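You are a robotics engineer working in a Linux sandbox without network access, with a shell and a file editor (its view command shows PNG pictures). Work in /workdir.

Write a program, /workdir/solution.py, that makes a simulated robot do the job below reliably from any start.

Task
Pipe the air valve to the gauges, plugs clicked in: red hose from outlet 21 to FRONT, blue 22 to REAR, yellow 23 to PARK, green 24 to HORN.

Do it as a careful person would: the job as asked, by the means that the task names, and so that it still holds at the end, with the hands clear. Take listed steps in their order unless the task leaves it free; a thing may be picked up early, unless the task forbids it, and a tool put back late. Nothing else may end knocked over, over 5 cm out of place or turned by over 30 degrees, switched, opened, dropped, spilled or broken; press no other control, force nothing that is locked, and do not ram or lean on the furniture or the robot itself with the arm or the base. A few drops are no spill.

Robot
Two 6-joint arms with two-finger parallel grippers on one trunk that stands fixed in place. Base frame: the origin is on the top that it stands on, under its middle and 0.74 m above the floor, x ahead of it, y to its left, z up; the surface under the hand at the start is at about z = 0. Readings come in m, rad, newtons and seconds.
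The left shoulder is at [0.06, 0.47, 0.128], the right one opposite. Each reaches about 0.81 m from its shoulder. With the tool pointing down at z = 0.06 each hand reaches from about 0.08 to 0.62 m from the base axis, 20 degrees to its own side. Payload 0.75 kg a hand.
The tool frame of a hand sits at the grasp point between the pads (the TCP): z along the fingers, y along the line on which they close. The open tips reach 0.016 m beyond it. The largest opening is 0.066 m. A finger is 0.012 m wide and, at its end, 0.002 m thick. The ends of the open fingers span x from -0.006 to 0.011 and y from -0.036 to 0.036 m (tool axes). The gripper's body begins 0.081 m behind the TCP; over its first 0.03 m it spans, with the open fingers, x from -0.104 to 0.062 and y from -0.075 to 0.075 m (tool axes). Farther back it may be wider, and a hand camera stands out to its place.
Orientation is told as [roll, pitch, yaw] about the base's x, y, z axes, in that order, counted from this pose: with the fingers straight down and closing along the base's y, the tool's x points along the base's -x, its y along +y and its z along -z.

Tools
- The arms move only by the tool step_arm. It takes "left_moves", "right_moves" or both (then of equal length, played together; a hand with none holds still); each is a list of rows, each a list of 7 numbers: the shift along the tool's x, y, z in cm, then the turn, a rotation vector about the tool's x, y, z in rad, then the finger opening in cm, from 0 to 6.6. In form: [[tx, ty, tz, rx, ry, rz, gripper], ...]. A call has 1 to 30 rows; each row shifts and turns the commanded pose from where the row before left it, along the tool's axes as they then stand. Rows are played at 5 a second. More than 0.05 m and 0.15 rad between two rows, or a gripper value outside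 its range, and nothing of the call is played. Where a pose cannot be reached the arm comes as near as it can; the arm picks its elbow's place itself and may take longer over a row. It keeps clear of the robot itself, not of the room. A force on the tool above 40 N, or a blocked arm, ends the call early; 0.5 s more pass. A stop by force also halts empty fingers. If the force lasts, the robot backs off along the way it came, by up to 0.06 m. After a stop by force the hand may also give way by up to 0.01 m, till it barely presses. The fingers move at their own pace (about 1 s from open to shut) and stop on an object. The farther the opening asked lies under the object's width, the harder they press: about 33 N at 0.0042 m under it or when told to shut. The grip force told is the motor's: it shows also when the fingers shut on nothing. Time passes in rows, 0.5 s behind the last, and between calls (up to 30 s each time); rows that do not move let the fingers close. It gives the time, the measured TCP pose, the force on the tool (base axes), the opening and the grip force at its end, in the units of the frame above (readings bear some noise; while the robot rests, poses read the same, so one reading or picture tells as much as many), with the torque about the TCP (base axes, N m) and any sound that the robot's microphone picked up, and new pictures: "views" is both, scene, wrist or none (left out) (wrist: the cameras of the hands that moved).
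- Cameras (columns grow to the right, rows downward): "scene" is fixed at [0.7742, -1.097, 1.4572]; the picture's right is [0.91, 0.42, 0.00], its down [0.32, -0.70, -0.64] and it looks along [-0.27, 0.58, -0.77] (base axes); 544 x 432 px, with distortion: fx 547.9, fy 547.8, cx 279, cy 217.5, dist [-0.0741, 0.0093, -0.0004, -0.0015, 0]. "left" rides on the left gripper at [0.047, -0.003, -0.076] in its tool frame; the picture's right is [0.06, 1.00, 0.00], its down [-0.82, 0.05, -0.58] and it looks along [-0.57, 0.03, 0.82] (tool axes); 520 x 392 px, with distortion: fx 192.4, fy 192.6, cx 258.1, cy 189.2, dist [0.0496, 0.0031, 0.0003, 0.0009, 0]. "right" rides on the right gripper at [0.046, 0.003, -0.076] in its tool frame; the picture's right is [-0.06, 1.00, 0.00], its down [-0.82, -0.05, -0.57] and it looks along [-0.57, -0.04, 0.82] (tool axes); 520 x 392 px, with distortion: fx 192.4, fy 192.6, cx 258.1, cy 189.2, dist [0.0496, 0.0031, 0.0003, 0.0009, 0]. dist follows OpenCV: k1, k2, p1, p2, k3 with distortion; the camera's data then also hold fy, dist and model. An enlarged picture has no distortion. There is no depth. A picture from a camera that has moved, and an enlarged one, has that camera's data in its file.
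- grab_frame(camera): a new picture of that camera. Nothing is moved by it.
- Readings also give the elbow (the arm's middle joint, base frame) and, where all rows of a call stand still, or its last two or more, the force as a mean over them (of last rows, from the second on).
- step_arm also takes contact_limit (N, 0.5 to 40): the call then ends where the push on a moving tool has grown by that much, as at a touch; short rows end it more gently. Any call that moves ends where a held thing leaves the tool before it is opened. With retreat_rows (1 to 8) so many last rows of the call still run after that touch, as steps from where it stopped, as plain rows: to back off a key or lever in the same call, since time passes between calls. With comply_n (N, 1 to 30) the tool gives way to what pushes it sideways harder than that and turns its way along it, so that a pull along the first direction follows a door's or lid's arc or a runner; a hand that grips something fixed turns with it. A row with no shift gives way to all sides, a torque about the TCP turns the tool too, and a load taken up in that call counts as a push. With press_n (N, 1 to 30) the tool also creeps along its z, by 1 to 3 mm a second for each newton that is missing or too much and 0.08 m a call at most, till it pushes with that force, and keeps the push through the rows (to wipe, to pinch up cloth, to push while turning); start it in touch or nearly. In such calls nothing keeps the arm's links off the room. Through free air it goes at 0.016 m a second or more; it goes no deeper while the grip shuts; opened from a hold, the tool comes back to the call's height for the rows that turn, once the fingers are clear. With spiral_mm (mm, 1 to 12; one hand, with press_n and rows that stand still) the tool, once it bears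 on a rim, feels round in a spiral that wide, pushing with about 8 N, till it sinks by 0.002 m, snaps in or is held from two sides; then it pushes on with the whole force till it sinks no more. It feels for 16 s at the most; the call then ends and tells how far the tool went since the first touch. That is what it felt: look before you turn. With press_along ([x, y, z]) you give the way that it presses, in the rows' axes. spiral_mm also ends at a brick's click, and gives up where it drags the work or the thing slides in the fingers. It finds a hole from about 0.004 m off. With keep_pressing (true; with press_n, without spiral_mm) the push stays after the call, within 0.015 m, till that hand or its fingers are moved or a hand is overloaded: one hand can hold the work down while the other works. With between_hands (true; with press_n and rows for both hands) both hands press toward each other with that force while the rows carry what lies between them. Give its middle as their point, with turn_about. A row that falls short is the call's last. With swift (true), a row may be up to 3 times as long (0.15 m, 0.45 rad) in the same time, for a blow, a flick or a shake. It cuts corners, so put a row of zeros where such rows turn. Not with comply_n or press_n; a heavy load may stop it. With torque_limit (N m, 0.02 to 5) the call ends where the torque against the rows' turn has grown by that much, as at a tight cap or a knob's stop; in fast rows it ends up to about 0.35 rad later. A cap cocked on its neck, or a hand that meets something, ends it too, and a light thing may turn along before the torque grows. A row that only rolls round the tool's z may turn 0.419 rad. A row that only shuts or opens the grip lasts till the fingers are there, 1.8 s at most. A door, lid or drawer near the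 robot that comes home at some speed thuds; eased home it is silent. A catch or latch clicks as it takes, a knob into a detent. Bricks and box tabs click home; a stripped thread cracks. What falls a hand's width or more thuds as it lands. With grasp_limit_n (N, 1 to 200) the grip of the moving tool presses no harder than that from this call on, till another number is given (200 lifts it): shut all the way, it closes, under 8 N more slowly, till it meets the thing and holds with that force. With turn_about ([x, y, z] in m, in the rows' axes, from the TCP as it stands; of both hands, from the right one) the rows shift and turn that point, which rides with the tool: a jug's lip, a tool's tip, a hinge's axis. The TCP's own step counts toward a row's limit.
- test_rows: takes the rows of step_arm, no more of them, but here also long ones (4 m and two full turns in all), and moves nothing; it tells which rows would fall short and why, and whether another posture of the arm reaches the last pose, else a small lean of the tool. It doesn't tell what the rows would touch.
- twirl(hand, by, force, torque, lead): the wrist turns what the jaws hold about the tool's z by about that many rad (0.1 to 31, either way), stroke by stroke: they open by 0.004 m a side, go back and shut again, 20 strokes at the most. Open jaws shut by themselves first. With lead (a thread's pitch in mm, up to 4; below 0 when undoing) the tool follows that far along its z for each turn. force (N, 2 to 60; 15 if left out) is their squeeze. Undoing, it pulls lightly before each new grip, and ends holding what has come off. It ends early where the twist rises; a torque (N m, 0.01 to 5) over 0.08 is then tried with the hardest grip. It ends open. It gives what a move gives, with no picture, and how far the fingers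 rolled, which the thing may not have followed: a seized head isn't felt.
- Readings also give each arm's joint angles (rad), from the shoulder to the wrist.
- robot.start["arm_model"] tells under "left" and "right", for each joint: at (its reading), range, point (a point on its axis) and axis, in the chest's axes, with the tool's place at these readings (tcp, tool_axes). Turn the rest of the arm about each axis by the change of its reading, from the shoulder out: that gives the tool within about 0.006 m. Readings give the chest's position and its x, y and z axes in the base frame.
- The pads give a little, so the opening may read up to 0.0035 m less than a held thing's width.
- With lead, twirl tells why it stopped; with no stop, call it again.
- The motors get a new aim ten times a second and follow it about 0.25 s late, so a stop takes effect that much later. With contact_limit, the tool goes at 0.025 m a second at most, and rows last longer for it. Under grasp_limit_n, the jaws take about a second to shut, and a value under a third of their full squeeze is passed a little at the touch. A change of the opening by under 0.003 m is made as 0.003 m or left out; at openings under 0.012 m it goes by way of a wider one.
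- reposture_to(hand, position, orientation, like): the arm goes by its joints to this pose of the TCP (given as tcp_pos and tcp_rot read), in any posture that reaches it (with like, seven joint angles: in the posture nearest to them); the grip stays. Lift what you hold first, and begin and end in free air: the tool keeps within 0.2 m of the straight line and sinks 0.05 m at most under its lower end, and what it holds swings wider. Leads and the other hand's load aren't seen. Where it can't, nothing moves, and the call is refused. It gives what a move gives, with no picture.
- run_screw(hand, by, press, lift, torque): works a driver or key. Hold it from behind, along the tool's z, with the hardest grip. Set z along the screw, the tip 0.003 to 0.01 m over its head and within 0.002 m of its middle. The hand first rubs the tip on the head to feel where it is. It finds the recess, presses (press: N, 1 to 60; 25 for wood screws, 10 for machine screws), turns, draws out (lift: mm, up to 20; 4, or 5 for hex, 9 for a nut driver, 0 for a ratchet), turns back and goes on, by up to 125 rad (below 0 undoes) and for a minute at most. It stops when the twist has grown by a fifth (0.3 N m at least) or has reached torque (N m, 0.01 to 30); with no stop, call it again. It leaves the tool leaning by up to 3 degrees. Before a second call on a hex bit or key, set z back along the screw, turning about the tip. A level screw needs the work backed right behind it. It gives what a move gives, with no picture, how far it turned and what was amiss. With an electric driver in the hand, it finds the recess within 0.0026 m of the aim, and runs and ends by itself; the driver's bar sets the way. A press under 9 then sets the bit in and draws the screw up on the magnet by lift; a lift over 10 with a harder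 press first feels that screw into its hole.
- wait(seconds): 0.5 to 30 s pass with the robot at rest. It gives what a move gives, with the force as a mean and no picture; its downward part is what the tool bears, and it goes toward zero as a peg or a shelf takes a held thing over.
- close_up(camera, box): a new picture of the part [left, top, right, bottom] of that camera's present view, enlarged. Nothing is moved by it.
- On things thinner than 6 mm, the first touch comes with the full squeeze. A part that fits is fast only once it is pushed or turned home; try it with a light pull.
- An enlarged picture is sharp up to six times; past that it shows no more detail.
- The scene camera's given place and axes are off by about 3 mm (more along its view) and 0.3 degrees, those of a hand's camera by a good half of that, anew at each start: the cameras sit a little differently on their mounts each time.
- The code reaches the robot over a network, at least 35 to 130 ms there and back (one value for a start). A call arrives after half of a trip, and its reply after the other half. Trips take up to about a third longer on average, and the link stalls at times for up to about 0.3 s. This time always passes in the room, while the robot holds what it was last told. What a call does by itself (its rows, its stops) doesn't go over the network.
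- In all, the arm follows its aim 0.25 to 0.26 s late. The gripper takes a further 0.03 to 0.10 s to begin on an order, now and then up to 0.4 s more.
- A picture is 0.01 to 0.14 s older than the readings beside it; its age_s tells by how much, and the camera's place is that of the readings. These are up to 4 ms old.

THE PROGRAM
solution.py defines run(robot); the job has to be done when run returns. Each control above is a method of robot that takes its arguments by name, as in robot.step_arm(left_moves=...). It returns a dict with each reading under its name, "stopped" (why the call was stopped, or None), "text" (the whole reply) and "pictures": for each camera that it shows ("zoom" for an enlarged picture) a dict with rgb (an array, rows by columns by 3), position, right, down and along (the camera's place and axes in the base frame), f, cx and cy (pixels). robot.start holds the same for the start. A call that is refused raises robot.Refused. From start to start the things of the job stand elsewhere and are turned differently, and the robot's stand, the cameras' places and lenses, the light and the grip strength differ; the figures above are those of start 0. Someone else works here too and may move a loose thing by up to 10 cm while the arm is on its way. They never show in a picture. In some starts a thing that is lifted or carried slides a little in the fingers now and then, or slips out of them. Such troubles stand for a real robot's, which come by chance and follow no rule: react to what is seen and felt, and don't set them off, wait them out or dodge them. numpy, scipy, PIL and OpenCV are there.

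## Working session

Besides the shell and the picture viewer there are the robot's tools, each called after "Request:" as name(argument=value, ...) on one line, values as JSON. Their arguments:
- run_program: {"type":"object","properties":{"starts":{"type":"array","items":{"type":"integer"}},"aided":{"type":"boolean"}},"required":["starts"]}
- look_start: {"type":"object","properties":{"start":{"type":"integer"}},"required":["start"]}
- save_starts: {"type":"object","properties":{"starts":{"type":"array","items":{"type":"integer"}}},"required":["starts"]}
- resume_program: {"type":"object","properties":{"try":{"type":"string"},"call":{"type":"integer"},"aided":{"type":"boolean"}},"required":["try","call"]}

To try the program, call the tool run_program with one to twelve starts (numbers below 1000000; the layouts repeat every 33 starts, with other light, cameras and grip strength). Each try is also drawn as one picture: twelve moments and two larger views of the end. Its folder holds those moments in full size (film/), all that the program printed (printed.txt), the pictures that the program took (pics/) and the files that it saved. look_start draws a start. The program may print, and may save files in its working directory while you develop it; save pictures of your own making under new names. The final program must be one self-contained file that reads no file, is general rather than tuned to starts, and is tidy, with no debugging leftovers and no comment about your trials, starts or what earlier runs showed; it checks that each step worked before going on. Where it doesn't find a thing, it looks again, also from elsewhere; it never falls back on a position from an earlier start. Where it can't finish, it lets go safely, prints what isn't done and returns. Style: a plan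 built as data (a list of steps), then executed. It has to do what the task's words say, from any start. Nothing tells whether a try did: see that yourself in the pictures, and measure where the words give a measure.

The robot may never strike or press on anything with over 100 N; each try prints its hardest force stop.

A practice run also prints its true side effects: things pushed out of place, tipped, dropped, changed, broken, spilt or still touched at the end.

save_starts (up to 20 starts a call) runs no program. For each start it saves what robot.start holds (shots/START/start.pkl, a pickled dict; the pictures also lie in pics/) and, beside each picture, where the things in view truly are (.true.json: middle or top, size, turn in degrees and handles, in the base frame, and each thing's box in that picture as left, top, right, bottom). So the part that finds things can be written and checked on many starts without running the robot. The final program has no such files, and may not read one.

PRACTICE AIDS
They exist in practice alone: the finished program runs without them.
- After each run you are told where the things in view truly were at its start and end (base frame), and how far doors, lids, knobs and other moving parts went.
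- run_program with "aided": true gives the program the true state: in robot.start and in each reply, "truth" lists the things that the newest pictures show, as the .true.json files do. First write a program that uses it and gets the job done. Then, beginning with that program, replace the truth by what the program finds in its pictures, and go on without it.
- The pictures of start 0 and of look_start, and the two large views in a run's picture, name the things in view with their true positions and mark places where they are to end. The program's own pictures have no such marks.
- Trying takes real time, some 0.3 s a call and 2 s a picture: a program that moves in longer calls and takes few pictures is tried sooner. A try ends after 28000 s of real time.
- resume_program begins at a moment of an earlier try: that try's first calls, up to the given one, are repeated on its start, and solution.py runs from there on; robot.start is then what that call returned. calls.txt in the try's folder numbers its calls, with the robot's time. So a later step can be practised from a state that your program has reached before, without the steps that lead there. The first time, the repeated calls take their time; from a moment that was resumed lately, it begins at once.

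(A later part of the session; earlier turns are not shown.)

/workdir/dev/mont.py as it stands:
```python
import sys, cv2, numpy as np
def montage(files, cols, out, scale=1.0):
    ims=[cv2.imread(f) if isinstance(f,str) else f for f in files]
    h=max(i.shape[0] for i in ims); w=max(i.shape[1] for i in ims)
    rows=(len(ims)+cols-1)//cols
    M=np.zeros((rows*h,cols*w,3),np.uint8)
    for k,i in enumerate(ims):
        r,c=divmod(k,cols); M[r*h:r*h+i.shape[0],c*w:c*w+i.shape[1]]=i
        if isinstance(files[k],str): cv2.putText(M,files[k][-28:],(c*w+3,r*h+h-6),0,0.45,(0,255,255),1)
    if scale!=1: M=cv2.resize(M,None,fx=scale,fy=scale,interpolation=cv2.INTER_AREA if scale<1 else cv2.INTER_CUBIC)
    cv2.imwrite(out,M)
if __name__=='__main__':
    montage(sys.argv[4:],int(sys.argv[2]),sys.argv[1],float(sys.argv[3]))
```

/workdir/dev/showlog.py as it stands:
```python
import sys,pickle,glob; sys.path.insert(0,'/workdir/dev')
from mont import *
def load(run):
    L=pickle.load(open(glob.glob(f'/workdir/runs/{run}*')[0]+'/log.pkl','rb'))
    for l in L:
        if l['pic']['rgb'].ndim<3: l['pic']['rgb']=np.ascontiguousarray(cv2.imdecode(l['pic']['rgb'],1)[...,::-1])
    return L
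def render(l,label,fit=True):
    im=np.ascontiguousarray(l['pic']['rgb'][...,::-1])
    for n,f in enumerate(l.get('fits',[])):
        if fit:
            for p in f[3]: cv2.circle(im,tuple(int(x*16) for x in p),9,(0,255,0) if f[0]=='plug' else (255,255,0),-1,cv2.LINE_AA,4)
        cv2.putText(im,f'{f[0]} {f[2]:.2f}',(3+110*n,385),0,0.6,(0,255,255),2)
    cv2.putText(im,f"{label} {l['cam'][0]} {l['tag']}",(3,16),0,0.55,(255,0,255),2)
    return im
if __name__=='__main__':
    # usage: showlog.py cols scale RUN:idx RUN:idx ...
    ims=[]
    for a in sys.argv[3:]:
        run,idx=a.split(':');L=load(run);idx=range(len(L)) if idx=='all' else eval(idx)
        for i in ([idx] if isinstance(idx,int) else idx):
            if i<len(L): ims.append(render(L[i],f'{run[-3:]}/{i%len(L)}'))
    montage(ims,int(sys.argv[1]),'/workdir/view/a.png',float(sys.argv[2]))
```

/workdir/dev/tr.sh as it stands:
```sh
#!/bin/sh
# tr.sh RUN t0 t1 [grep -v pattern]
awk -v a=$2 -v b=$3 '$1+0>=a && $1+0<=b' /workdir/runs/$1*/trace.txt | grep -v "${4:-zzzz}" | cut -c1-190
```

```bash
cd /workdir && ls runs/031_start5/film; dev/tr.sh 031_start5 345 385 "pic \|match" | head -30;  dev/tr.sh 031_start5 635 660 "pic \|match" | head -20; python dev/showlog.py 4 0.7 "031_start5:[-1]"
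```

```text
00_0s.png
01_28s.png
02_68s.png
03_97s.png
04_130s.png
05_168s.png
06_242s.png
07_306s.png
08_387s.png
09_480s.png
10_670s.png
11_746s.png
345   held [17.9  1.8 20. ] 52.6 off [ 1.6 -3.  -0.2] w 0.0154 TRUE z 0.019 tilt 91
345   gripped left z 0.0297 F [-0.2 -1.9  4.6]
345 STEP bring ['23', 'PARK'] call 172
352   !! call 173 stopped in row 28 (right hand): the held thing left the tool; the commanded pose is now the measured one ['heard: thud']
352 TROUBLE the plug slipped out of the right hand
352 STEP lay_back  call 173
358     moved right [3.7 4.7 4.3]
358     moved left [ 0.7 -0.9  2.2]
361     moved right [ 0.4  1.7 -7.3]
364     moved left [ 2.3 -5.4  6.4]
368     moved left [ -0.6  -0.4 -12.2]
370     moved right [ 1.7  1.3 -4.6]
370     moved left [ 2.1 -2.7 -5.1]
370 STEP find yellow ['23', 'PARK'] call 180
371     moved right [ 1.5  2.1 -4.3]
371     moved left [ 1.2 -3.5 -5. ]
371   found {'23': (array([ 151.1, -236.1,  -37.1]), array([-0.6, -0.8, -0. ])), 'PARK': (array([ 98.2, 252.2, -37.9]), array([-0.5,  0.9,  0.1]))}
371 STEP make_room yellow 23 call 185
371 STEP make_room yellow PARK call 185
371 STEP take yellow 23 call 185
377     moved right [1.5 0.7 1.3]
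379     moved right [ 2.8 -0.7  1.8]
635   held [15.6  1.9 22.8] 49.9 off [ 1.6 -0.7 -0.4] w 0.015 TRUE z 0.02 tilt 91
635   gripped left z 0.0315 F [-2.9  3.8  1.4]
635 STEP bring ['24', 'HORN'] call 314
642   !! call 315 stopped in row 29 (left hand): the held thing left the tool; the commanded pose is now the measured one ['heard: thud']
642 TROUBLE the plug slipped out of the left hand
642 STEP lay_back  call 315
648     moved right [3.  2.9 3.7]
648     moved left [-0.1 -1.   2.1]
651     moved right [2.6 4.9 6.2]
654   !! call 319  ['heard: thud']
654     moved right [ -0.7   0.5 -10.9]
655   !! call 320  ['heard: thud']
656     moved left [ 0.4 -2.   1.3]
659     moved right [ 0.2  1.  -3.3]
659     moved left [ 1.7 -0.6 -3.3]
659 STEP find green ['24', 'HORN'] call 322
660     moved right [-0.   1.4 -3.2]
660     moved left [ 1.6 -0.6 -3.4]
```

View /workdir/runs/031_start5/film.png

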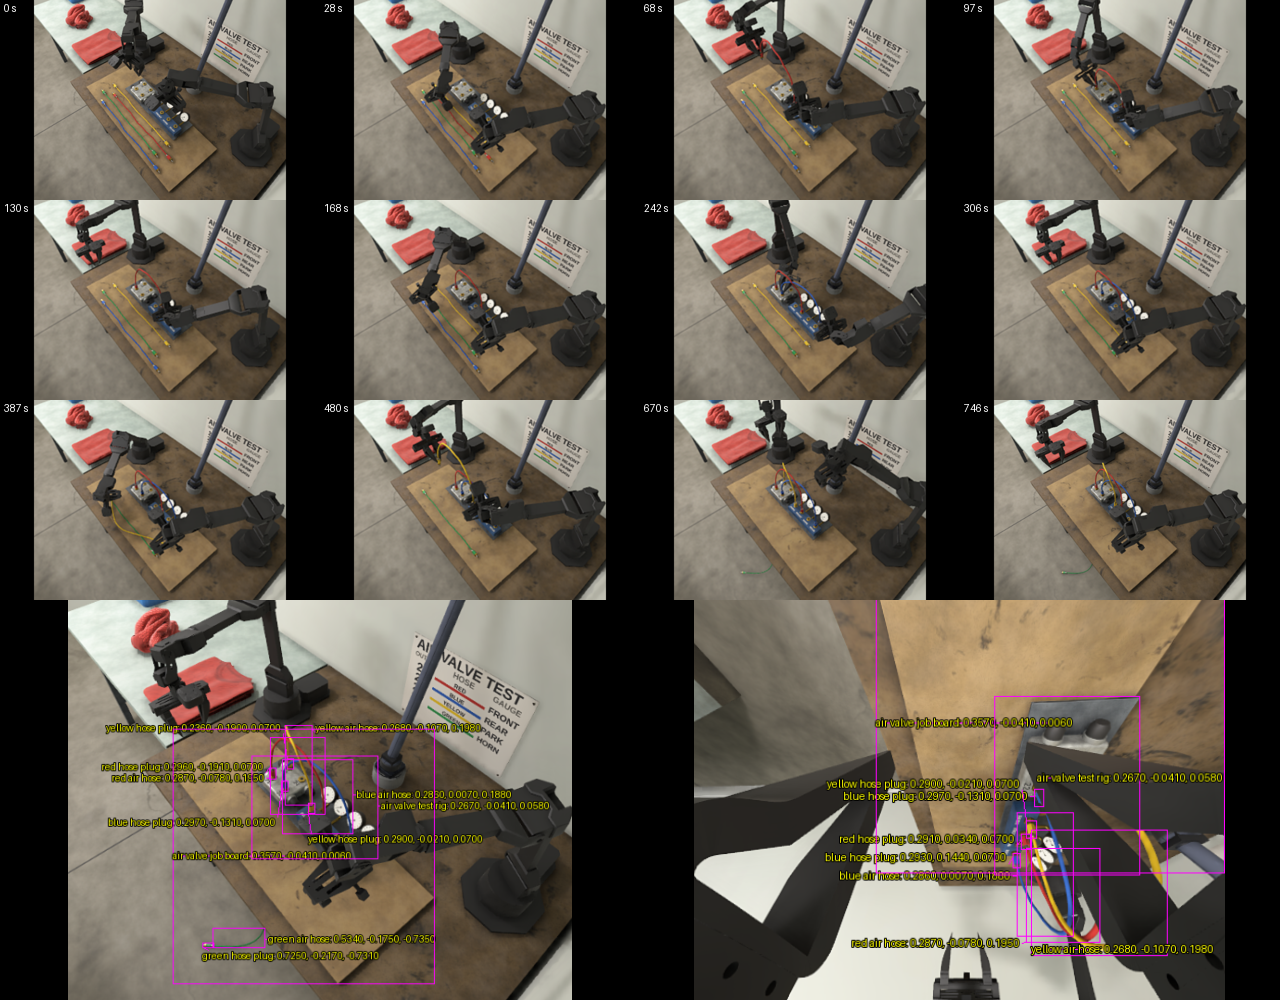

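```bash
cd /workdir && dev/tr.sh 031_start24 9 100 "zzz" | grep -v "moved left\|rig q" | head -42; dev/tr.sh 031_start7 0 76 "plug q" | grep -v "moved\|STEP" | cut -c1-120 | head -30
```

```text
14     moved right [-0.3 -0.4 -9.9]
14     pic 5 plug q 0.77 d [ 0.  -6.6  7.1] rot [92.6 -0.3 -4.3]
14     pic 5 plug q 0.77 d [ 0.   0.1 -0.1] rot [ 0.1 -0.2 -0. ]
14     pic 5 plug q 0.47 d [-0.1 -1.1 -0.8] rot [-4.5 -0.1  0.6]
14     pic 7 plug q 0.65 d [-0.1 -0.3 -1. ] rot [  1.  124.7 128.8]
14     pic 7 plug q 0.70 d [-0.1 -0.4 -1. ] rot [ 3.3 -0.2 -0.3]
14     pic 7 plug q 0.43 d [0.  0.6 0.3] rot [-0.2 -0.1 -0.1]
14   found {'21': (array([ 137.3, -227.2,  -32.4]), array([ 0., -1., -0.])), 'FRONT': (array([141.2, 306.9, -39.1]), array([-0.1,  1. ,  0.1]))}
14 STEP make_room red 21 call 11
14 STEP make_room red FRONT call 11
14 STEP take red 21 call 11
22     moved right [-0.2  1.8  1.3]
22     pic 8 plug q 0.68 d [ 5.6 -6.7 -9.9] rot [-3.1  2.6 -1.1]
23     moved right [3.9 2.1 6.1]
23     pic 9 plug q 0.69 d [ 1.9 -1.   3.2] rot [ 1.7 -2.  -0. ]
38   settled [-0.9  0.2 -0.3] 0.2
41     moved right [ 0.   3.7 12.7]
42     pic 10 plug q 0.70 d [ 0.3 -3.9 -4.4] rot [-3.6 14.9 -0.6]
42     pic 11 plug q 0.65 d [ 0.  -0.2 -0.2] rot [-0.2  0.2 -0. ]
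42   held [17.4 -0.1 27.3] 57.0 off [-0.   5.4 -3.2] w 0.0146 TRUE z 0.019 tilt 91
42 TROUBLE the right hand has a poor grip on the red plug
42 STEP lay_back  call 23
44     moved right [0.1 0.  5.9]
47     moved right [-1.5 -1.4 -4.9]
51     moved right [ 0.6 -4.7  1.3]
51 STEP find red ['21', 'FRONT'] call 29
52     moved right [-0.3 -4.1  0.8]
52     pic 13 plug q 0.76 d [ 0.7 -6.2  7.6] rot [92.6 -0.4 -4.1]
52     pic 13 plug q 0.76 d [-0.   0.  -0.1] rot [-0. -0.  0.]
52     pic 13 plug q 0.47 d [-0.1 -1.2 -0.5] rot [-4.2  0.3  0.6]
52     pic 15 plug q 0.65 d [ 0.1 -1.5 -1.4] rot [  0.8 124.8 128.6]
52     pic 15 plug q 0.68 d [-0.1 -0.3 -0.5] rot [ 3.4 -0.  -0.4]
52     pic 15 plug q 0.49 d [-0.   0.3 -0.3] rot [ 3.7 -0.1 -0.4]
52   found {'21': (array([ 136.5, -227.2,  -31.8]), array([ 0., -1., -0.])), 'FRONT': (array([141.4, 307. , -39. ]), array([-0.1,  1. ,  0.1]))}
52 STEP make_room red 21 call 34
52 STEP make_room red FRONT call 34
52 STEP take red 21 call 34
59     moved right [-1.5 -2.2  8. ]
59     pic 16 plug q 0.67 d [  5.6  -7.3 -11. ] rot [-5.   2.3 -1.6]
61     moved right [ 1.9  0.2 13. ]
61     pic 17 plug q 0.73 d [ 3.1 -1.6 -1.7] rot [ 0.3 -0.2 -0.7]
68   settled [ 0.6 -0.2 -0.9] 0.3
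5     pic 3 rig q 0.36 d [35.2 -6.6  4.6] rot [-2.3 -4.7  1.9]
5     pic 3 rig q 0.31 d [ 2.3 -0.7 -4.7] rot [-0.1  2.3 -2.5]
5     pic 3 rig q 0.31 d [-0.   0.  -0.2] rot [ 0. -0.  0.]
5     pic 3 rig q 0.42 d [-12.4  -3.7  -7.2] rot [ 1.4 -6.8 -3.8]
5     pic 3 rig q 0.51 d [-0.4  0.6  2.2] rot [1.5 0.9 0.5]
5     pic 3 rig q 0.51 d [-0.  0.  0.] rot [ 0. -0. -0.]
14   found {'21': (array([  54.2, -264.3,  -31.7]), array([-0.2, -1. , -0. ])), 'FRONT': (array([216.2, 270.7, -39.9]), 
31   settled [-0.4  0.1 -0.2] 0.2
35   held [18.7 -0.8 23.1] 54.2 off [-0.9 -0.2 -2.5] w 0.0151 TRUE z 0.02 tilt 91
35   gripped right z 0.0282 F [-1.   1.1  7.1]
48   settled [ 0.2  0.6 -1.7] 0.4
52   held [18.  -1.9 20.8] 52.3 off [-1.9 -2.5 -0.7] w 0.0151 TRUE z 0.019 tilt 91
52   gripped left z 0.0319 F [-0.2 -2.2  4.8]
63   held [19.3 -0.8 22.2] 56.3 off [-0.9 -0.3 -2.2] w 0.0151 TRUE z 0.145 tilt 2
65     pic 18 rig q 0.27 d [-36.9   8.8  -8.5] rot [-0.2  5.9 13.7]
65     pic 18 rig q 0.29 d [-5.9  5.2 -1. ] rot [-3.5  4.2  3.8]
65     pic 18 rig q 0.30 d [-0.1 -0.   0. ] rot [ 0. -0. -0.]
65     port match 0.13
65   sight 21 FAILED
68     pic 19 rig q 0.21 d [ -5.7 -14.6 -12.2] rot [-4.5 -0.2  8.4]
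68     pic 19 rig q 0.24 d [2.3 5.1 2.2] rot [ 0.8 -4.4  2.6]
68     pic 19 rig q 0.24 d [-0.  -1.3  0.6] rot [-0.  -0.  -0.1]
68     port match 0.16
68   sight 21 FAILED
71     pic 20 rig q 0.26 d [ 16.1 -21.4  20.8] rot [ 0.7 -2.2 -8.7]
71     pic 20 rig q 0.26 d [-2.3 -0.7  0.4] rot [ 0.3 -2.4 -1.9]
71     pic 20 rig q 0.26 d [ 0.5 -2.5  1.4] rot [-0.1  0.   0. ]
71     port match 0.15
71   sight 21 FAILED
75     pic 21 rig q 0.29 d [ -4.5 -29.6  19. ] rot [-0.2  2.9  7.9]
```

```bash
cd /workdir && grep -A4 "STEP enter" runs/031_start10/trace.txt | head -0; for s in 10 13 14; do grep -B5 "FAILED" runs/031_start$s/trace.txt | grep "rig q\|match\|FAILED" | cut -c1-100 | awk 'NR%5!=3' | head -4; done; i=$(grep -B2 FAILED runs/031_start10/trace.txt | grep -o "pic [0-9]*" | head -1 | cut -d' ' -f2); j=$(grep -B2 FAILED runs/031_start14/trace.txt | grep -o "pic [0-9]*" | head -1 | cut -d' ' -f2); sed -i 's/for n,f in enumerate(l.get(.fits.,\[\])):/for n,f in enumerate(l.get("fits",[])[-1:]):/' dev/showlog.py; python dev/showlog.py 3 0.9 "031_start7:[0,1,3,18]" "031_start10:[$i]" "031_start14:[$j]"
```

```text
295     pic 64 rig q 0.24 d [-0.6 -8.4 -4.7] rot [-0.1  1.9  0.7]
295     pic 64 rig q 0.24 d [ 0.  0. -0.] rot [0. 0. 0.]
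295     port match 0.32
295   sight 22 FAILED
264     pic 64 rig q 0.14 d [-15.4  -2.5  11.3] rot [-0.6  1.4  3.3]
264     pic 64 rig q 0.15 d [ 7.1  8.7 -9.3] rot [ 1.7 -2.  -0.2]
264     port match 0.14
264   sight 22 FAILED
148     pic 36 rig q 0.15 d [10.3 -9.  -3.6] rot [-6.3 -2.   1.6]
148     pic 36 rig q 0.23 d [-2.  -5.1  1.3] rot [-1.9 -1.  -2.1]
148     port match 0.00
148   sight 21 FAILED
```

View /workdir/view/a.png

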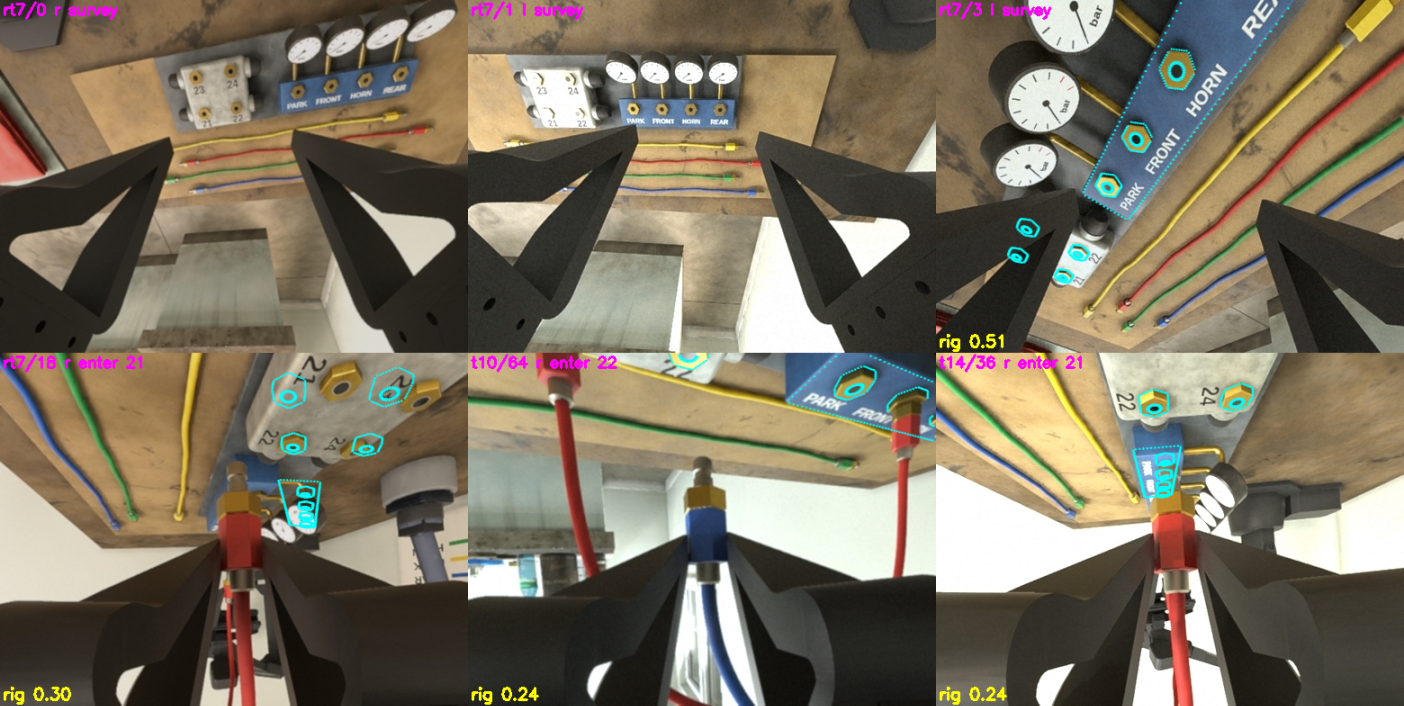

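```bash
cd /workdir && wc -l src/*.py && cat src/1_head.py src/2_vision.py
```

```text
  107 src/1_head.py
  260 src/2_vision.py
  123 src/3_arms.py
  471 src/4_job.py
  961 total
"""Pipes the air valve to the gauges.

Each hose is taken by its two plugs, one in each hand, bent into an arch and clicked in, the valve end first.
The hand cameras find plugs and ports by fitting their edges; the plan is a list of steps, rebuilt after any mishap.
"""
from collections import namedtuple
from itertools import product

import cv2
import numpy as np
from scipy.spatial.transform import Rotation

MM, DEG = 0.001, np.pi / 180
UP = np.array([0.0, 0.0, 1.0])

HOSES = {"red": ("21", "FRONT"), "blue": ("22", "REAR"), "yellow": ("23", "PARK"), "green": ("24", "HORN")}

# The rig's frame lies level with the ports' mouths: x toward the hoses, y from the valve to the gauges.
# Each port has the hand that serves it and the side it comes from, clear of the plugs seated before.
Port = namedtuple("Port", "x y side heading")
PORTS = {
    "21": Port(0.034, -0.152, "right", -85 * DEG), "FRONT": Port(0.024, 0.073, "left", 70 * DEG),
    "22": Port(0.034, -0.092, "right", -155 * DEG), "REAR": Port(0.024, 0.183, "left", 80 * DEG),
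    "23": Port(-0.026, -0.152, "right", -75 * DEG), "PARK": Port(0.024, 0.018, "left", 24 * DEG),
    "24": Port(-0.026, -0.092, "right", -155 * DEG), "HORN": Port(0.024, 0.128, "left", 24 * DEG),
}
RIG_HEIGHT, BOARD_HEIGHT = 0.059, 0.012
MANIFOLD = np.array([[0.0075, -0.0095], [0.0573, -0.0095], [0.0573, 0.210], [0.0075, 0.210]])
BLOCKS = [  # x from, x to, y from, y to, top: the plate, the valve, the manifold and the gauges
    (-0.070, 0.070, -0.225, 0.225, -0.041), (-0.046, 0.061, -0.200, -0.040, -0.003),
    (0.007, 0.058, -0.010, 0.210, -0.003), (-0.070, -0.012, -0.010, 0.210, 0.045)]

# The plug's frame: z along the nose, from the front of the collar; x through two corners of the hexagon.
PLUG_TIP, PLUG_MIDDLE, PLUG_TAIL = (np.array([0.0, 0.0, z * MM]) for z in (13.3, -17.0, -35.0))
PLUG_RADIUS, HOSE_LENGTH = 8.4 * MM, 0.46
GRIP_LEAN = 38 * DEG


class Trouble(Exception):
    """A step did not work."""


# ---------------------------------------------------------------- geometry

inv = np.linalg.inv


def unit(v):
    return v / np.linalg.norm(v, axis=-1, keepdims=True)


def turn(vector):
    return Rotation.from_rotvec(vector).as_matrix()


def turn_of(axes):
    return Rotation.from_matrix(axes).as_rotvec()


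def about_y(angle):
    return turn([0, angle, 0])


def about_z(angle):
    return turn([0, 0, angle])


def spins(x=(0,), y=(0,), z=(0,)):
    """All rotation vectors made of these angles, given in degrees."""
    return np.array(list(product(x, y, z))) * DEG


def pose(position=(0, 0, 0), axes=np.eye(3)):
    T = np.eye(4)
    T[:3, :3], T[:3, 3] = axes, position
    return T


def carry(T, points):
    return np.asarray(points, float) @ T[:3, :3].T + T[:3, 3]


def placed(axes, point, at):
    """The pose with these axes whose `point` lies `at` the given place."""
    return pose(at - axes @ point, axes)


def apart(A, B):
    return np.linalg.norm(A[:3, 3] - B[:3, 3]), np.linalg.norm(turn_of(A[:3, :3].T @ B[:3, :3]))


def axes_along(axis, up=UP):
    """Axes with z along `axis` and y toward `up`."""
    x = unit(np.cross(up, axis) + 1e-9)
    return np.column_stack([x, np.cross(axis, x), axis])


def bearing(vector):
    return np.arctan2(vector[1], vector[0])


def mouth(name):
    return np.array([PORTS[name].x, PORTS[name].y, 0.0])


def middle_of(side):
    return np.mean([mouth(name) for name, port in PORTS.items() if port.side == side], axis=0)


# ---------------------------------------------------------------- edge models: rows of a point and its direction

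def line(a, b, step=1.0 * MM, trim=0.6 * MM):
    length = np.linalg.norm(b - a)
    along = np.linspace(trim, length - trim, max(2, int(length / step)))[:, None]
    return np.hstack([a + along * (b - a) / length, np.tile((b - a) / length, (len(along), 1))])


def circle(radius, z, angles):
    c, s, o = np.cos(angles), np.sin(angles), np.zeros(len(angles))
    return np.column_stack([radius * c, radius * s, o + z, -s, c, o])


def hexagon(radius, z, phase=0.0):
    return circle(radius, z, phase + np.arange(6) * np.pi / 3)[:, :3]


def facing(corners, eye):
    middle = (corners + np.roll(corners, -1, 0)) / 2
    return np.sum(unit(middle * [1, 1, 0]) * unit(eye - middle), axis=1)


def flanks(radius, z0, z1, eye):
    view, half = bearing(eye), np.arccos(min(1.0, radius / np.hypot(*eye[:2])))
    sides = circle(radius, 0, np.array([view - half, view + half]))[:, :3]
    return [line(side + z0 * UP, side + z1 * UP, trim=0.3 * MM) for side in sides]


def plug_edges(eye):
    rims = [hexagon(r * MM, z * MM) for r, z in ((8.66, 0), (8.66, -6.3), (8.3, -7.1), (8.3, -26.3), (7.5, -27))]
    seen = facing(rims[0], eye) > 0.12
    edges = [circle(2.9 * MM, PLUG_TIP[2], bearing(eye) + np.linspace(-0.9, 0.9, 8))]
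    for i in range(6):
        if seen[i] or seen[i - 1]:
            edges += [line(rims[k][i], rims[k + 1][i], 1.5 * MM) for k in (0, 2)]
        if seen[i]:
            edges += [line(rim[i], rim[(i + 1) % 6], 1.3 * MM) for rim in rims]
    for radius, z0, z1 in ((3.82, 2.5, 5.5), (3.82, 8.2, 11.5), (4.8, -34.0, -29.0)):
        edges += flanks(radius * MM, z0 * MM, z1 * MM, eye)
    return np.vstack(edges)


def port_edges(eye, empty=True):
    top, rim, foot = (hexagon(r * MM, z * MM, np.pi / 6) for r, z in ((10.65, 0), (11.45, -0.8), (11.45, -6)))
    side, rise = facing(rim, eye), unit(eye)[2]
    around = np.linspace(0, 2 * np.pi, 24, endpoint=False)
    edges = [circle(radius * MM, 0, around) for radius in (5.1, 4.2) if empty]
    for i in range(6):
        outline = foot if side[i] > 0 else rim if side[i] + 0.87 * rise > 0 else top
        if empty or side[i] > 0:
            edges.append(line(outline[i], outline[(i + 1) % 6], 1.5 * MM, 1.0 * MM))
        if (side[i] > 0) != (side[i - 1] > 0) and rise < 0.8:
            edges.append(line(rim[i], foot[i]))
    return np.vstack(edges + [np.zeros((0, 6))])


def rig_edges(seated):
    top = np.c_[MANIFOLD, np.full(4, -6 * MM)]
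    outline = [line(top[i - 1], top[i], 4 * MM, 3 * MM) for i in range(4)]
    return lambda eye: np.vstack(
        outline + [port_edges(eye - mouth(name), name not in seated) + [*mouth(name), 0, 0, 0] for name in PORTS])


# ---------------------------------------------------------------- pictures

ROLLS, PLUG_MATCH = (0, -15, 15, 30), 0.45


class View:
    """An enlarged, undistorted picture. Poses that go in and come out are in the base frame."""

    def __init__(self, picture):
        self.rgb = cv2.GaussianBlur(picture["rgb"].astype(np.float32), (0, 0), 0.8)
        self.f, self.centre = picture["f"], np.array([picture["cx"], picture["cy"]])
        self.size = np.array(self.rgb.shape[1::-1])
        self.camera = camera_pose(picture)
        r, g, b = cv2.split(self.rgb)
        grey = (r + g + b) / 3
        self.gain = 1 / (cv2.GaussianBlur(grey, (0, 0), 12) + 25)
        self.layers = cv2.merge([grey, r - g, (r + g) / 2 - b])

    def project(self, points):
        return points[..., :2] / np.maximum(points[..., 2:], 1e-3) * self.f + self.centre

    def pixels(self, points):
        return self.project(carry(inv(self.camera), points))

    def inside(self, uv):
        return np.all((uv >= 2) & (uv < self.size - 3), axis=-1)

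    @staticmethod
    def sample(image, uv):
        return cv2.remap(image, np.clip(uv, -9, 9999).astype(np.float32), None, cv2.INTER_LINEAR,
                         borderMode=cv2.BORDER_REPLICATE)

    def mask(self, colour):
        r, g, b = cv2.split(np.log(self.rgb + 12))
        red, blue = r - g, b - g
        masks = {"red": (red > 0.55) & (blue > -0.7), "green": (red < -0.3) & (blue < 0.05),
                 "blue": (blue > 0.15) & (blue - red > 0.4), "yellow": (blue + 1.5 * red < -0.4) & (red > -0.2)}
        return (masks[colour] & (self.rgb.max(2) > 30)).astype(np.uint8)

    def outline(self, model, T):
        """The model's edge points in view (camera frame), their pixels and the edges' normals in the picture."""
        T = inv(self.camera) @ T
        edges = model(inv(T)[:3, 3])
        points = carry(T, edges[:, :3])
        uv = self.project(points)
        along = self.project(points + 1e-4 * edges[:, 3:] @ T[:3, :3].T) - uv
        keep = self.inside(uv) & (points[:, 2] > 0.02)
        return points[keep], uv[keep], unit(along[keep] + 1e-9) @ [[0, 1], [-1, 0]], len(edges)

    def edge_offsets(self, uv, normal, reach):
        """How far along each normal the nearest clear edge lies, and how clear it is."""
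        steps = np.arange(-reach - 1.5, reach + 1.6, 0.5)
        across = uv[:, None] + steps[:, None] * normal[:, None]
        along = (normal @ [[0, 1], [-1, 0]])[:, None]
        profile = sum(self.sample(self.layers, across + k * along) for k in (-1.5, 0, 1.5)) / 3
        slope = np.linalg.norm(profile[:, 2:] - profile[:, :-2], axis=2) * self.sample(self.gain, uv[:, None])
        left, mid, right, steps = slope[:, :-2], slope[:, 1:-1], slope[:, 2:], steps[2:-2]
        merit = np.where((mid >= left) & (mid > right), np.sqrt(mid) * np.exp(-(steps / (reach + 1)) ** 2), 0)
        at = np.arange(len(uv)), merit.argmax(1)
        bend = np.maximum(2 * mid[at] - left[at] - right[at], 1e-6)
        offset = steps[at[1]] + 0.25 * np.clip((right[at] - left[at]) / bend, -1, 1)
        return offset, np.where(merit[at] > 0, np.clip(mid[at] / 0.04 - 0.25, 0, 1), 0)

    def refine(self, model, T, pivot, axes, slack):
        """Pulls the model onto the picture's edges, within about `slack` of these axes. Gives pose and match."""
        to_camera = inv(self.camera)
        prior = np.r_[np.full(3, 1 / 0.02), np.full(3, 1 / slack)] ** 2
        for reach in (6, 5, 4, 3, 2, 2, 1.5, 1.5):
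            points, uv, normal, _ = self.outline(model, T)
            if len(uv) < 20:
                return T, 0.0
            offset, strength = self.edge_offsets(uv, normal, reach)
            push = np.c_[normal, -np.sum(normal * points[:, :2], 1) / points[:, 2]] * self.f / points[:, 2:]
            lever = points - carry(to_camera @ T, pivot)
            J = np.hstack([push @ to_camera[:3, :3], np.cross(lever, push) @ to_camera[:3, :3]])
            drift, step = np.r_[0, 0, 0, turn_of(T[:3, :3] @ axes.T)], np.zeros(6)
            for scale in (reach, reach / 2, reach / 3):
                weight = strength / (1 + ((offset - J @ step) / scale) ** 2) ** 2 / 4
                step = np.linalg.solve(J.T @ (J * weight[:, None]) + np.diag(prior),
                                       J.T @ (weight * offset) - prior * drift)
            T = placed(turn(step[3:]) @ T[:3, :3], pivot, carry(T, pivot) + step[:3])
        return T, self.match(model, T)

    def match(self, model, T):
        """The share of the model's edges that the picture shows."""
        _, uv, normal, total = self.outline(model, T)
        if len(uv) < 20:
            return 0.0
        offset, strength = self.edge_offsets(uv, normal, 2)
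        return float(np.sum(strength * np.exp(-(offset / 1.2) ** 2)) / total)

    def edge_directions(self):
        gx, gy = (cv2.Sobel(self.layers, cv2.CV_32F, *d, scale=1 / 8) * self.gain[..., None] for d in ((1, 0), (0, 1)))
        xx, yy, xy = (gx * gx).sum(2), (gy * gy).sum(2), (gx * gy).sum(2)
        return cv2.GaussianBlur(cv2.merge([xx - yy, 2 * xy]) / (xx + yy + 0.03 ** 2)[..., None], (0, 0), 1.5)

    def locate(self, model, guess, pivot, reach, turns, depths, slack, colour=None):
        """The best fit within `reach` (m, across the view) of the guess, tried at several turns and distances.

        With a colour, the pivot has to lie on it.
        """
        eye, centre = self.camera[:3, 3], carry(guess, pivot)
        ray = carry(inv(self.camera), centre)
        span = int(np.clip(reach * self.f / max(ray[2], 0.02), 2, 200))
        field = cv2.copyMakeBorder(self.edge_directions(), *[span] * 4, cv2.BORDER_CONSTANT, value=0)
        allowed = 1 if colour is None else cv2.getRectSubPix(self.mask(colour), [2 * span + 1] * 2, self.project(ray))
        starts = []
        for T in (placed(guess[:3, :3] @ turn(t), pivot, eye + d * (centre - eye)) for t in turns for d in depths):
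            _, uv, normal, total = self.outline(model, T)
            if len(uv) < 20:
                continue
            xy = np.rint(uv).astype(int)
            low, high = xy.min(0), xy.max(0) + 1
            template = np.zeros((*(high - low)[::-1], 2), np.float32)
            np.add.at(template, tuple((xy - low).T[::-1]), np.c_[normal ** 2 @ [1, -1], 2 * normal.prod(1)])
            window = field[low[1]:high[1] + 2 * span, low[0]:high[0] + 2 * span]
            _, score, _, at = cv2.minMaxLoc(allowed * cv2.matchTemplate(window, template, cv2.TM_CCORR))
            shift = np.array([at[0] - span, at[1] - span, 0]) * ray[2] / self.f
            swing = turn(self.camera[:3, :3] @ np.cross(unit(ray), unit(ray + shift)))
            starts.append((score / total, placed(swing, eye, eye) @ T, T[:3, :3]))
        starts.sort(key=lambda start: -start[0])
        fits = [self.refine(model, T, pivot, axes, slack) for _, T, axes in starts[:6]]
        return max(fits, key=lambda fit: fit[1], default=(guess, 0.0))

    def manifold(self):
        """How well the blue top of the manifold shows, and the rough pose of the rig that follows from it."""
        step, low = 2 * MM, np.array([-0.05, -0.6])
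        x, y = np.meshgrid(*(start + step * np.arange(n) for start, n in zip(low, (350, 600))), indexing="ij")
        uv = self.pixels(np.dstack([x, y, np.full_like(x, RIG_HEIGHT - 0.012)]))
        blue = (self.sample(self.mask("blue"), uv) * self.inside(uv)).astype(np.float32)
        middle, grid = MANIFOLD.mean(0), np.moveaxis(np.mgrid[-75:76, -75:76], 0, 2) * step
        best = (0.0, None)
        for yaw in np.arange(-45, 46, 2) * DEG:
            beyond = np.max(np.abs(grid @ about_z(yaw)[:2, :2]) - (MANIFOLD[2] - middle), axis=2)
            template = np.where(beyond < 0, 1.0, np.where(beyond < 0.015, -0.5, 0.0)) / np.sum(beyond < 0)
            _, score, _, at = cv2.minMaxLoc(cv2.filter2D(blue, -1, template, borderType=cv2.BORDER_CONSTANT))
            if score > best[0]:
                best = score, placed(about_z(yaw), np.r_[middle, 0], np.r_[low + step * np.array(at[::-1]), RIG_HEIGHT])
        return best

    def lumps(self, colour):
        """Places where that colour is as thick as a plug's body lying low over the table."""
        mask = cv2.morphologyEx(self.mask(colour), cv2.MORPH_CLOSE, np.ones((3, 3), np.uint8))
        thickness = cv2.distanceTransform(mask, cv2.DIST_L2, cv2.DIST_MASK_PRECISE)
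        places = []
        for _ in range(40):
            _, radius, _, at = cv2.minMaxLoc(thickness)
            if radius < 2.5:
                break
            cv2.circle(thickness, at, int(2.5 * radius), 0, -1)
            ray = np.r_[(np.array(at) - self.centre) / self.f, 1]
            place = carry(self.camera, ray * self.f * PLUG_RADIUS / radius)
            eye = self.camera[:3, 3]
            share = (BOARD_HEIGHT + PLUG_RADIUS - eye[2]) / (place[2] - eye[2])
            if 0.65 < share < 2.0:
                places.append(eye + (place - eye) * (share if share < 1.15 else 1))
        return places

    def plug_near(self, place, colour):
        """The plug of that colour at about this place, however it is turned; None if there is none."""
        ray = unit(place - self.camera[:3, 3])
        seeds = [axes_along(about_z(heading) @ about_y(dip) @ [1, 0, 0], -ray) @ about_z(roll)
                 for heading in np.arange(0, 360, 10) * DEG for dip in (0, 35 * DEG) for roll in (-20 * DEG, 0, 20 * DEG)]
        rough, _ = self.locate(plug_edges, pose(place - PLUG_MIDDLE), PLUG_MIDDLE, 0.010,
                               [turn_of(seed) for seed in seeds], (1,), 0.3, colour)
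        fits = [self.locate(plug_edges, rough @ placed(about_y(flip), PLUG_MIDDLE, PLUG_MIDDLE), PLUG_MIDDLE, 0.008,
                            spins((0, -12, 12), z=ROLLS), (0.92, 1, 1.08), 0.2, colour) for flip in (0, np.pi)]
        # The hose leaves the plug at its tail, never at its nose.
        fits = [(plug, match) for plug, match in fits if match > PLUG_MATCH and self.shows(plug, colour, -23, -11) > 0.5
                and self.shows(plug, colour, -44, -37) >= self.shows(plug, colour, 10, 17)]
        return max(fits, key=lambda fit: fit[1])[0] if fits else None

    def blank_out(self, plug):
        """Leaves the plug's own edges out of later fits."""
        for radius, ends in ((9.5 * MM, (0.5 * MM, -0.04)), (5 * MM, (0, PLUG_TIP[2]))):
            corners = np.vstack([circle(radius, z, np.arange(12) * np.pi / 6)[:, :3] for z in ends])
            cv2.fillConvexPoly(self.gain, cv2.convexHull(np.int32(self.pixels(carry(plug, corners)))), 0)

    def rig(self, seated, guess, pivot, reach):
        """The rig's pose as this view shows it, and its match. Only a wide search may turn it much."""
        model, errors = rig_edges(seated), (0, -3, 3, -6, 6)
        if reach > 0.015:
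            guess, _ = self.locate(model, guess, pivot, reach, spins(z=errors), np.linspace(0.84, 1.16, 9), 0.1)
            guess, _ = self.locate(model, guess, pivot, 0.008, spins(errors, errors, errors[:3]), (1,), 0.1)
        return self.locate(model, guess, pivot, min(reach, 0.012), spins(), np.linspace(0.94, 1.06, 7), 0.005)

    def shows(self, plug, colour, start, end):
        """The share of a stretch of the plug's axis, given in mm, that has this colour."""
        stretch = np.outer(np.linspace(start, end, 9) * MM, UP)
        return self.sample(self.mask(colour), self.pixels(carry(plug, stretch))[None]).mean()


def camera_pose(picture):
    axes = np.array([picture["right"], picture["down"], picture["along"]]).T
    return pose(picture["position"], Rotation.from_matrix(axes).as_matrix())
```

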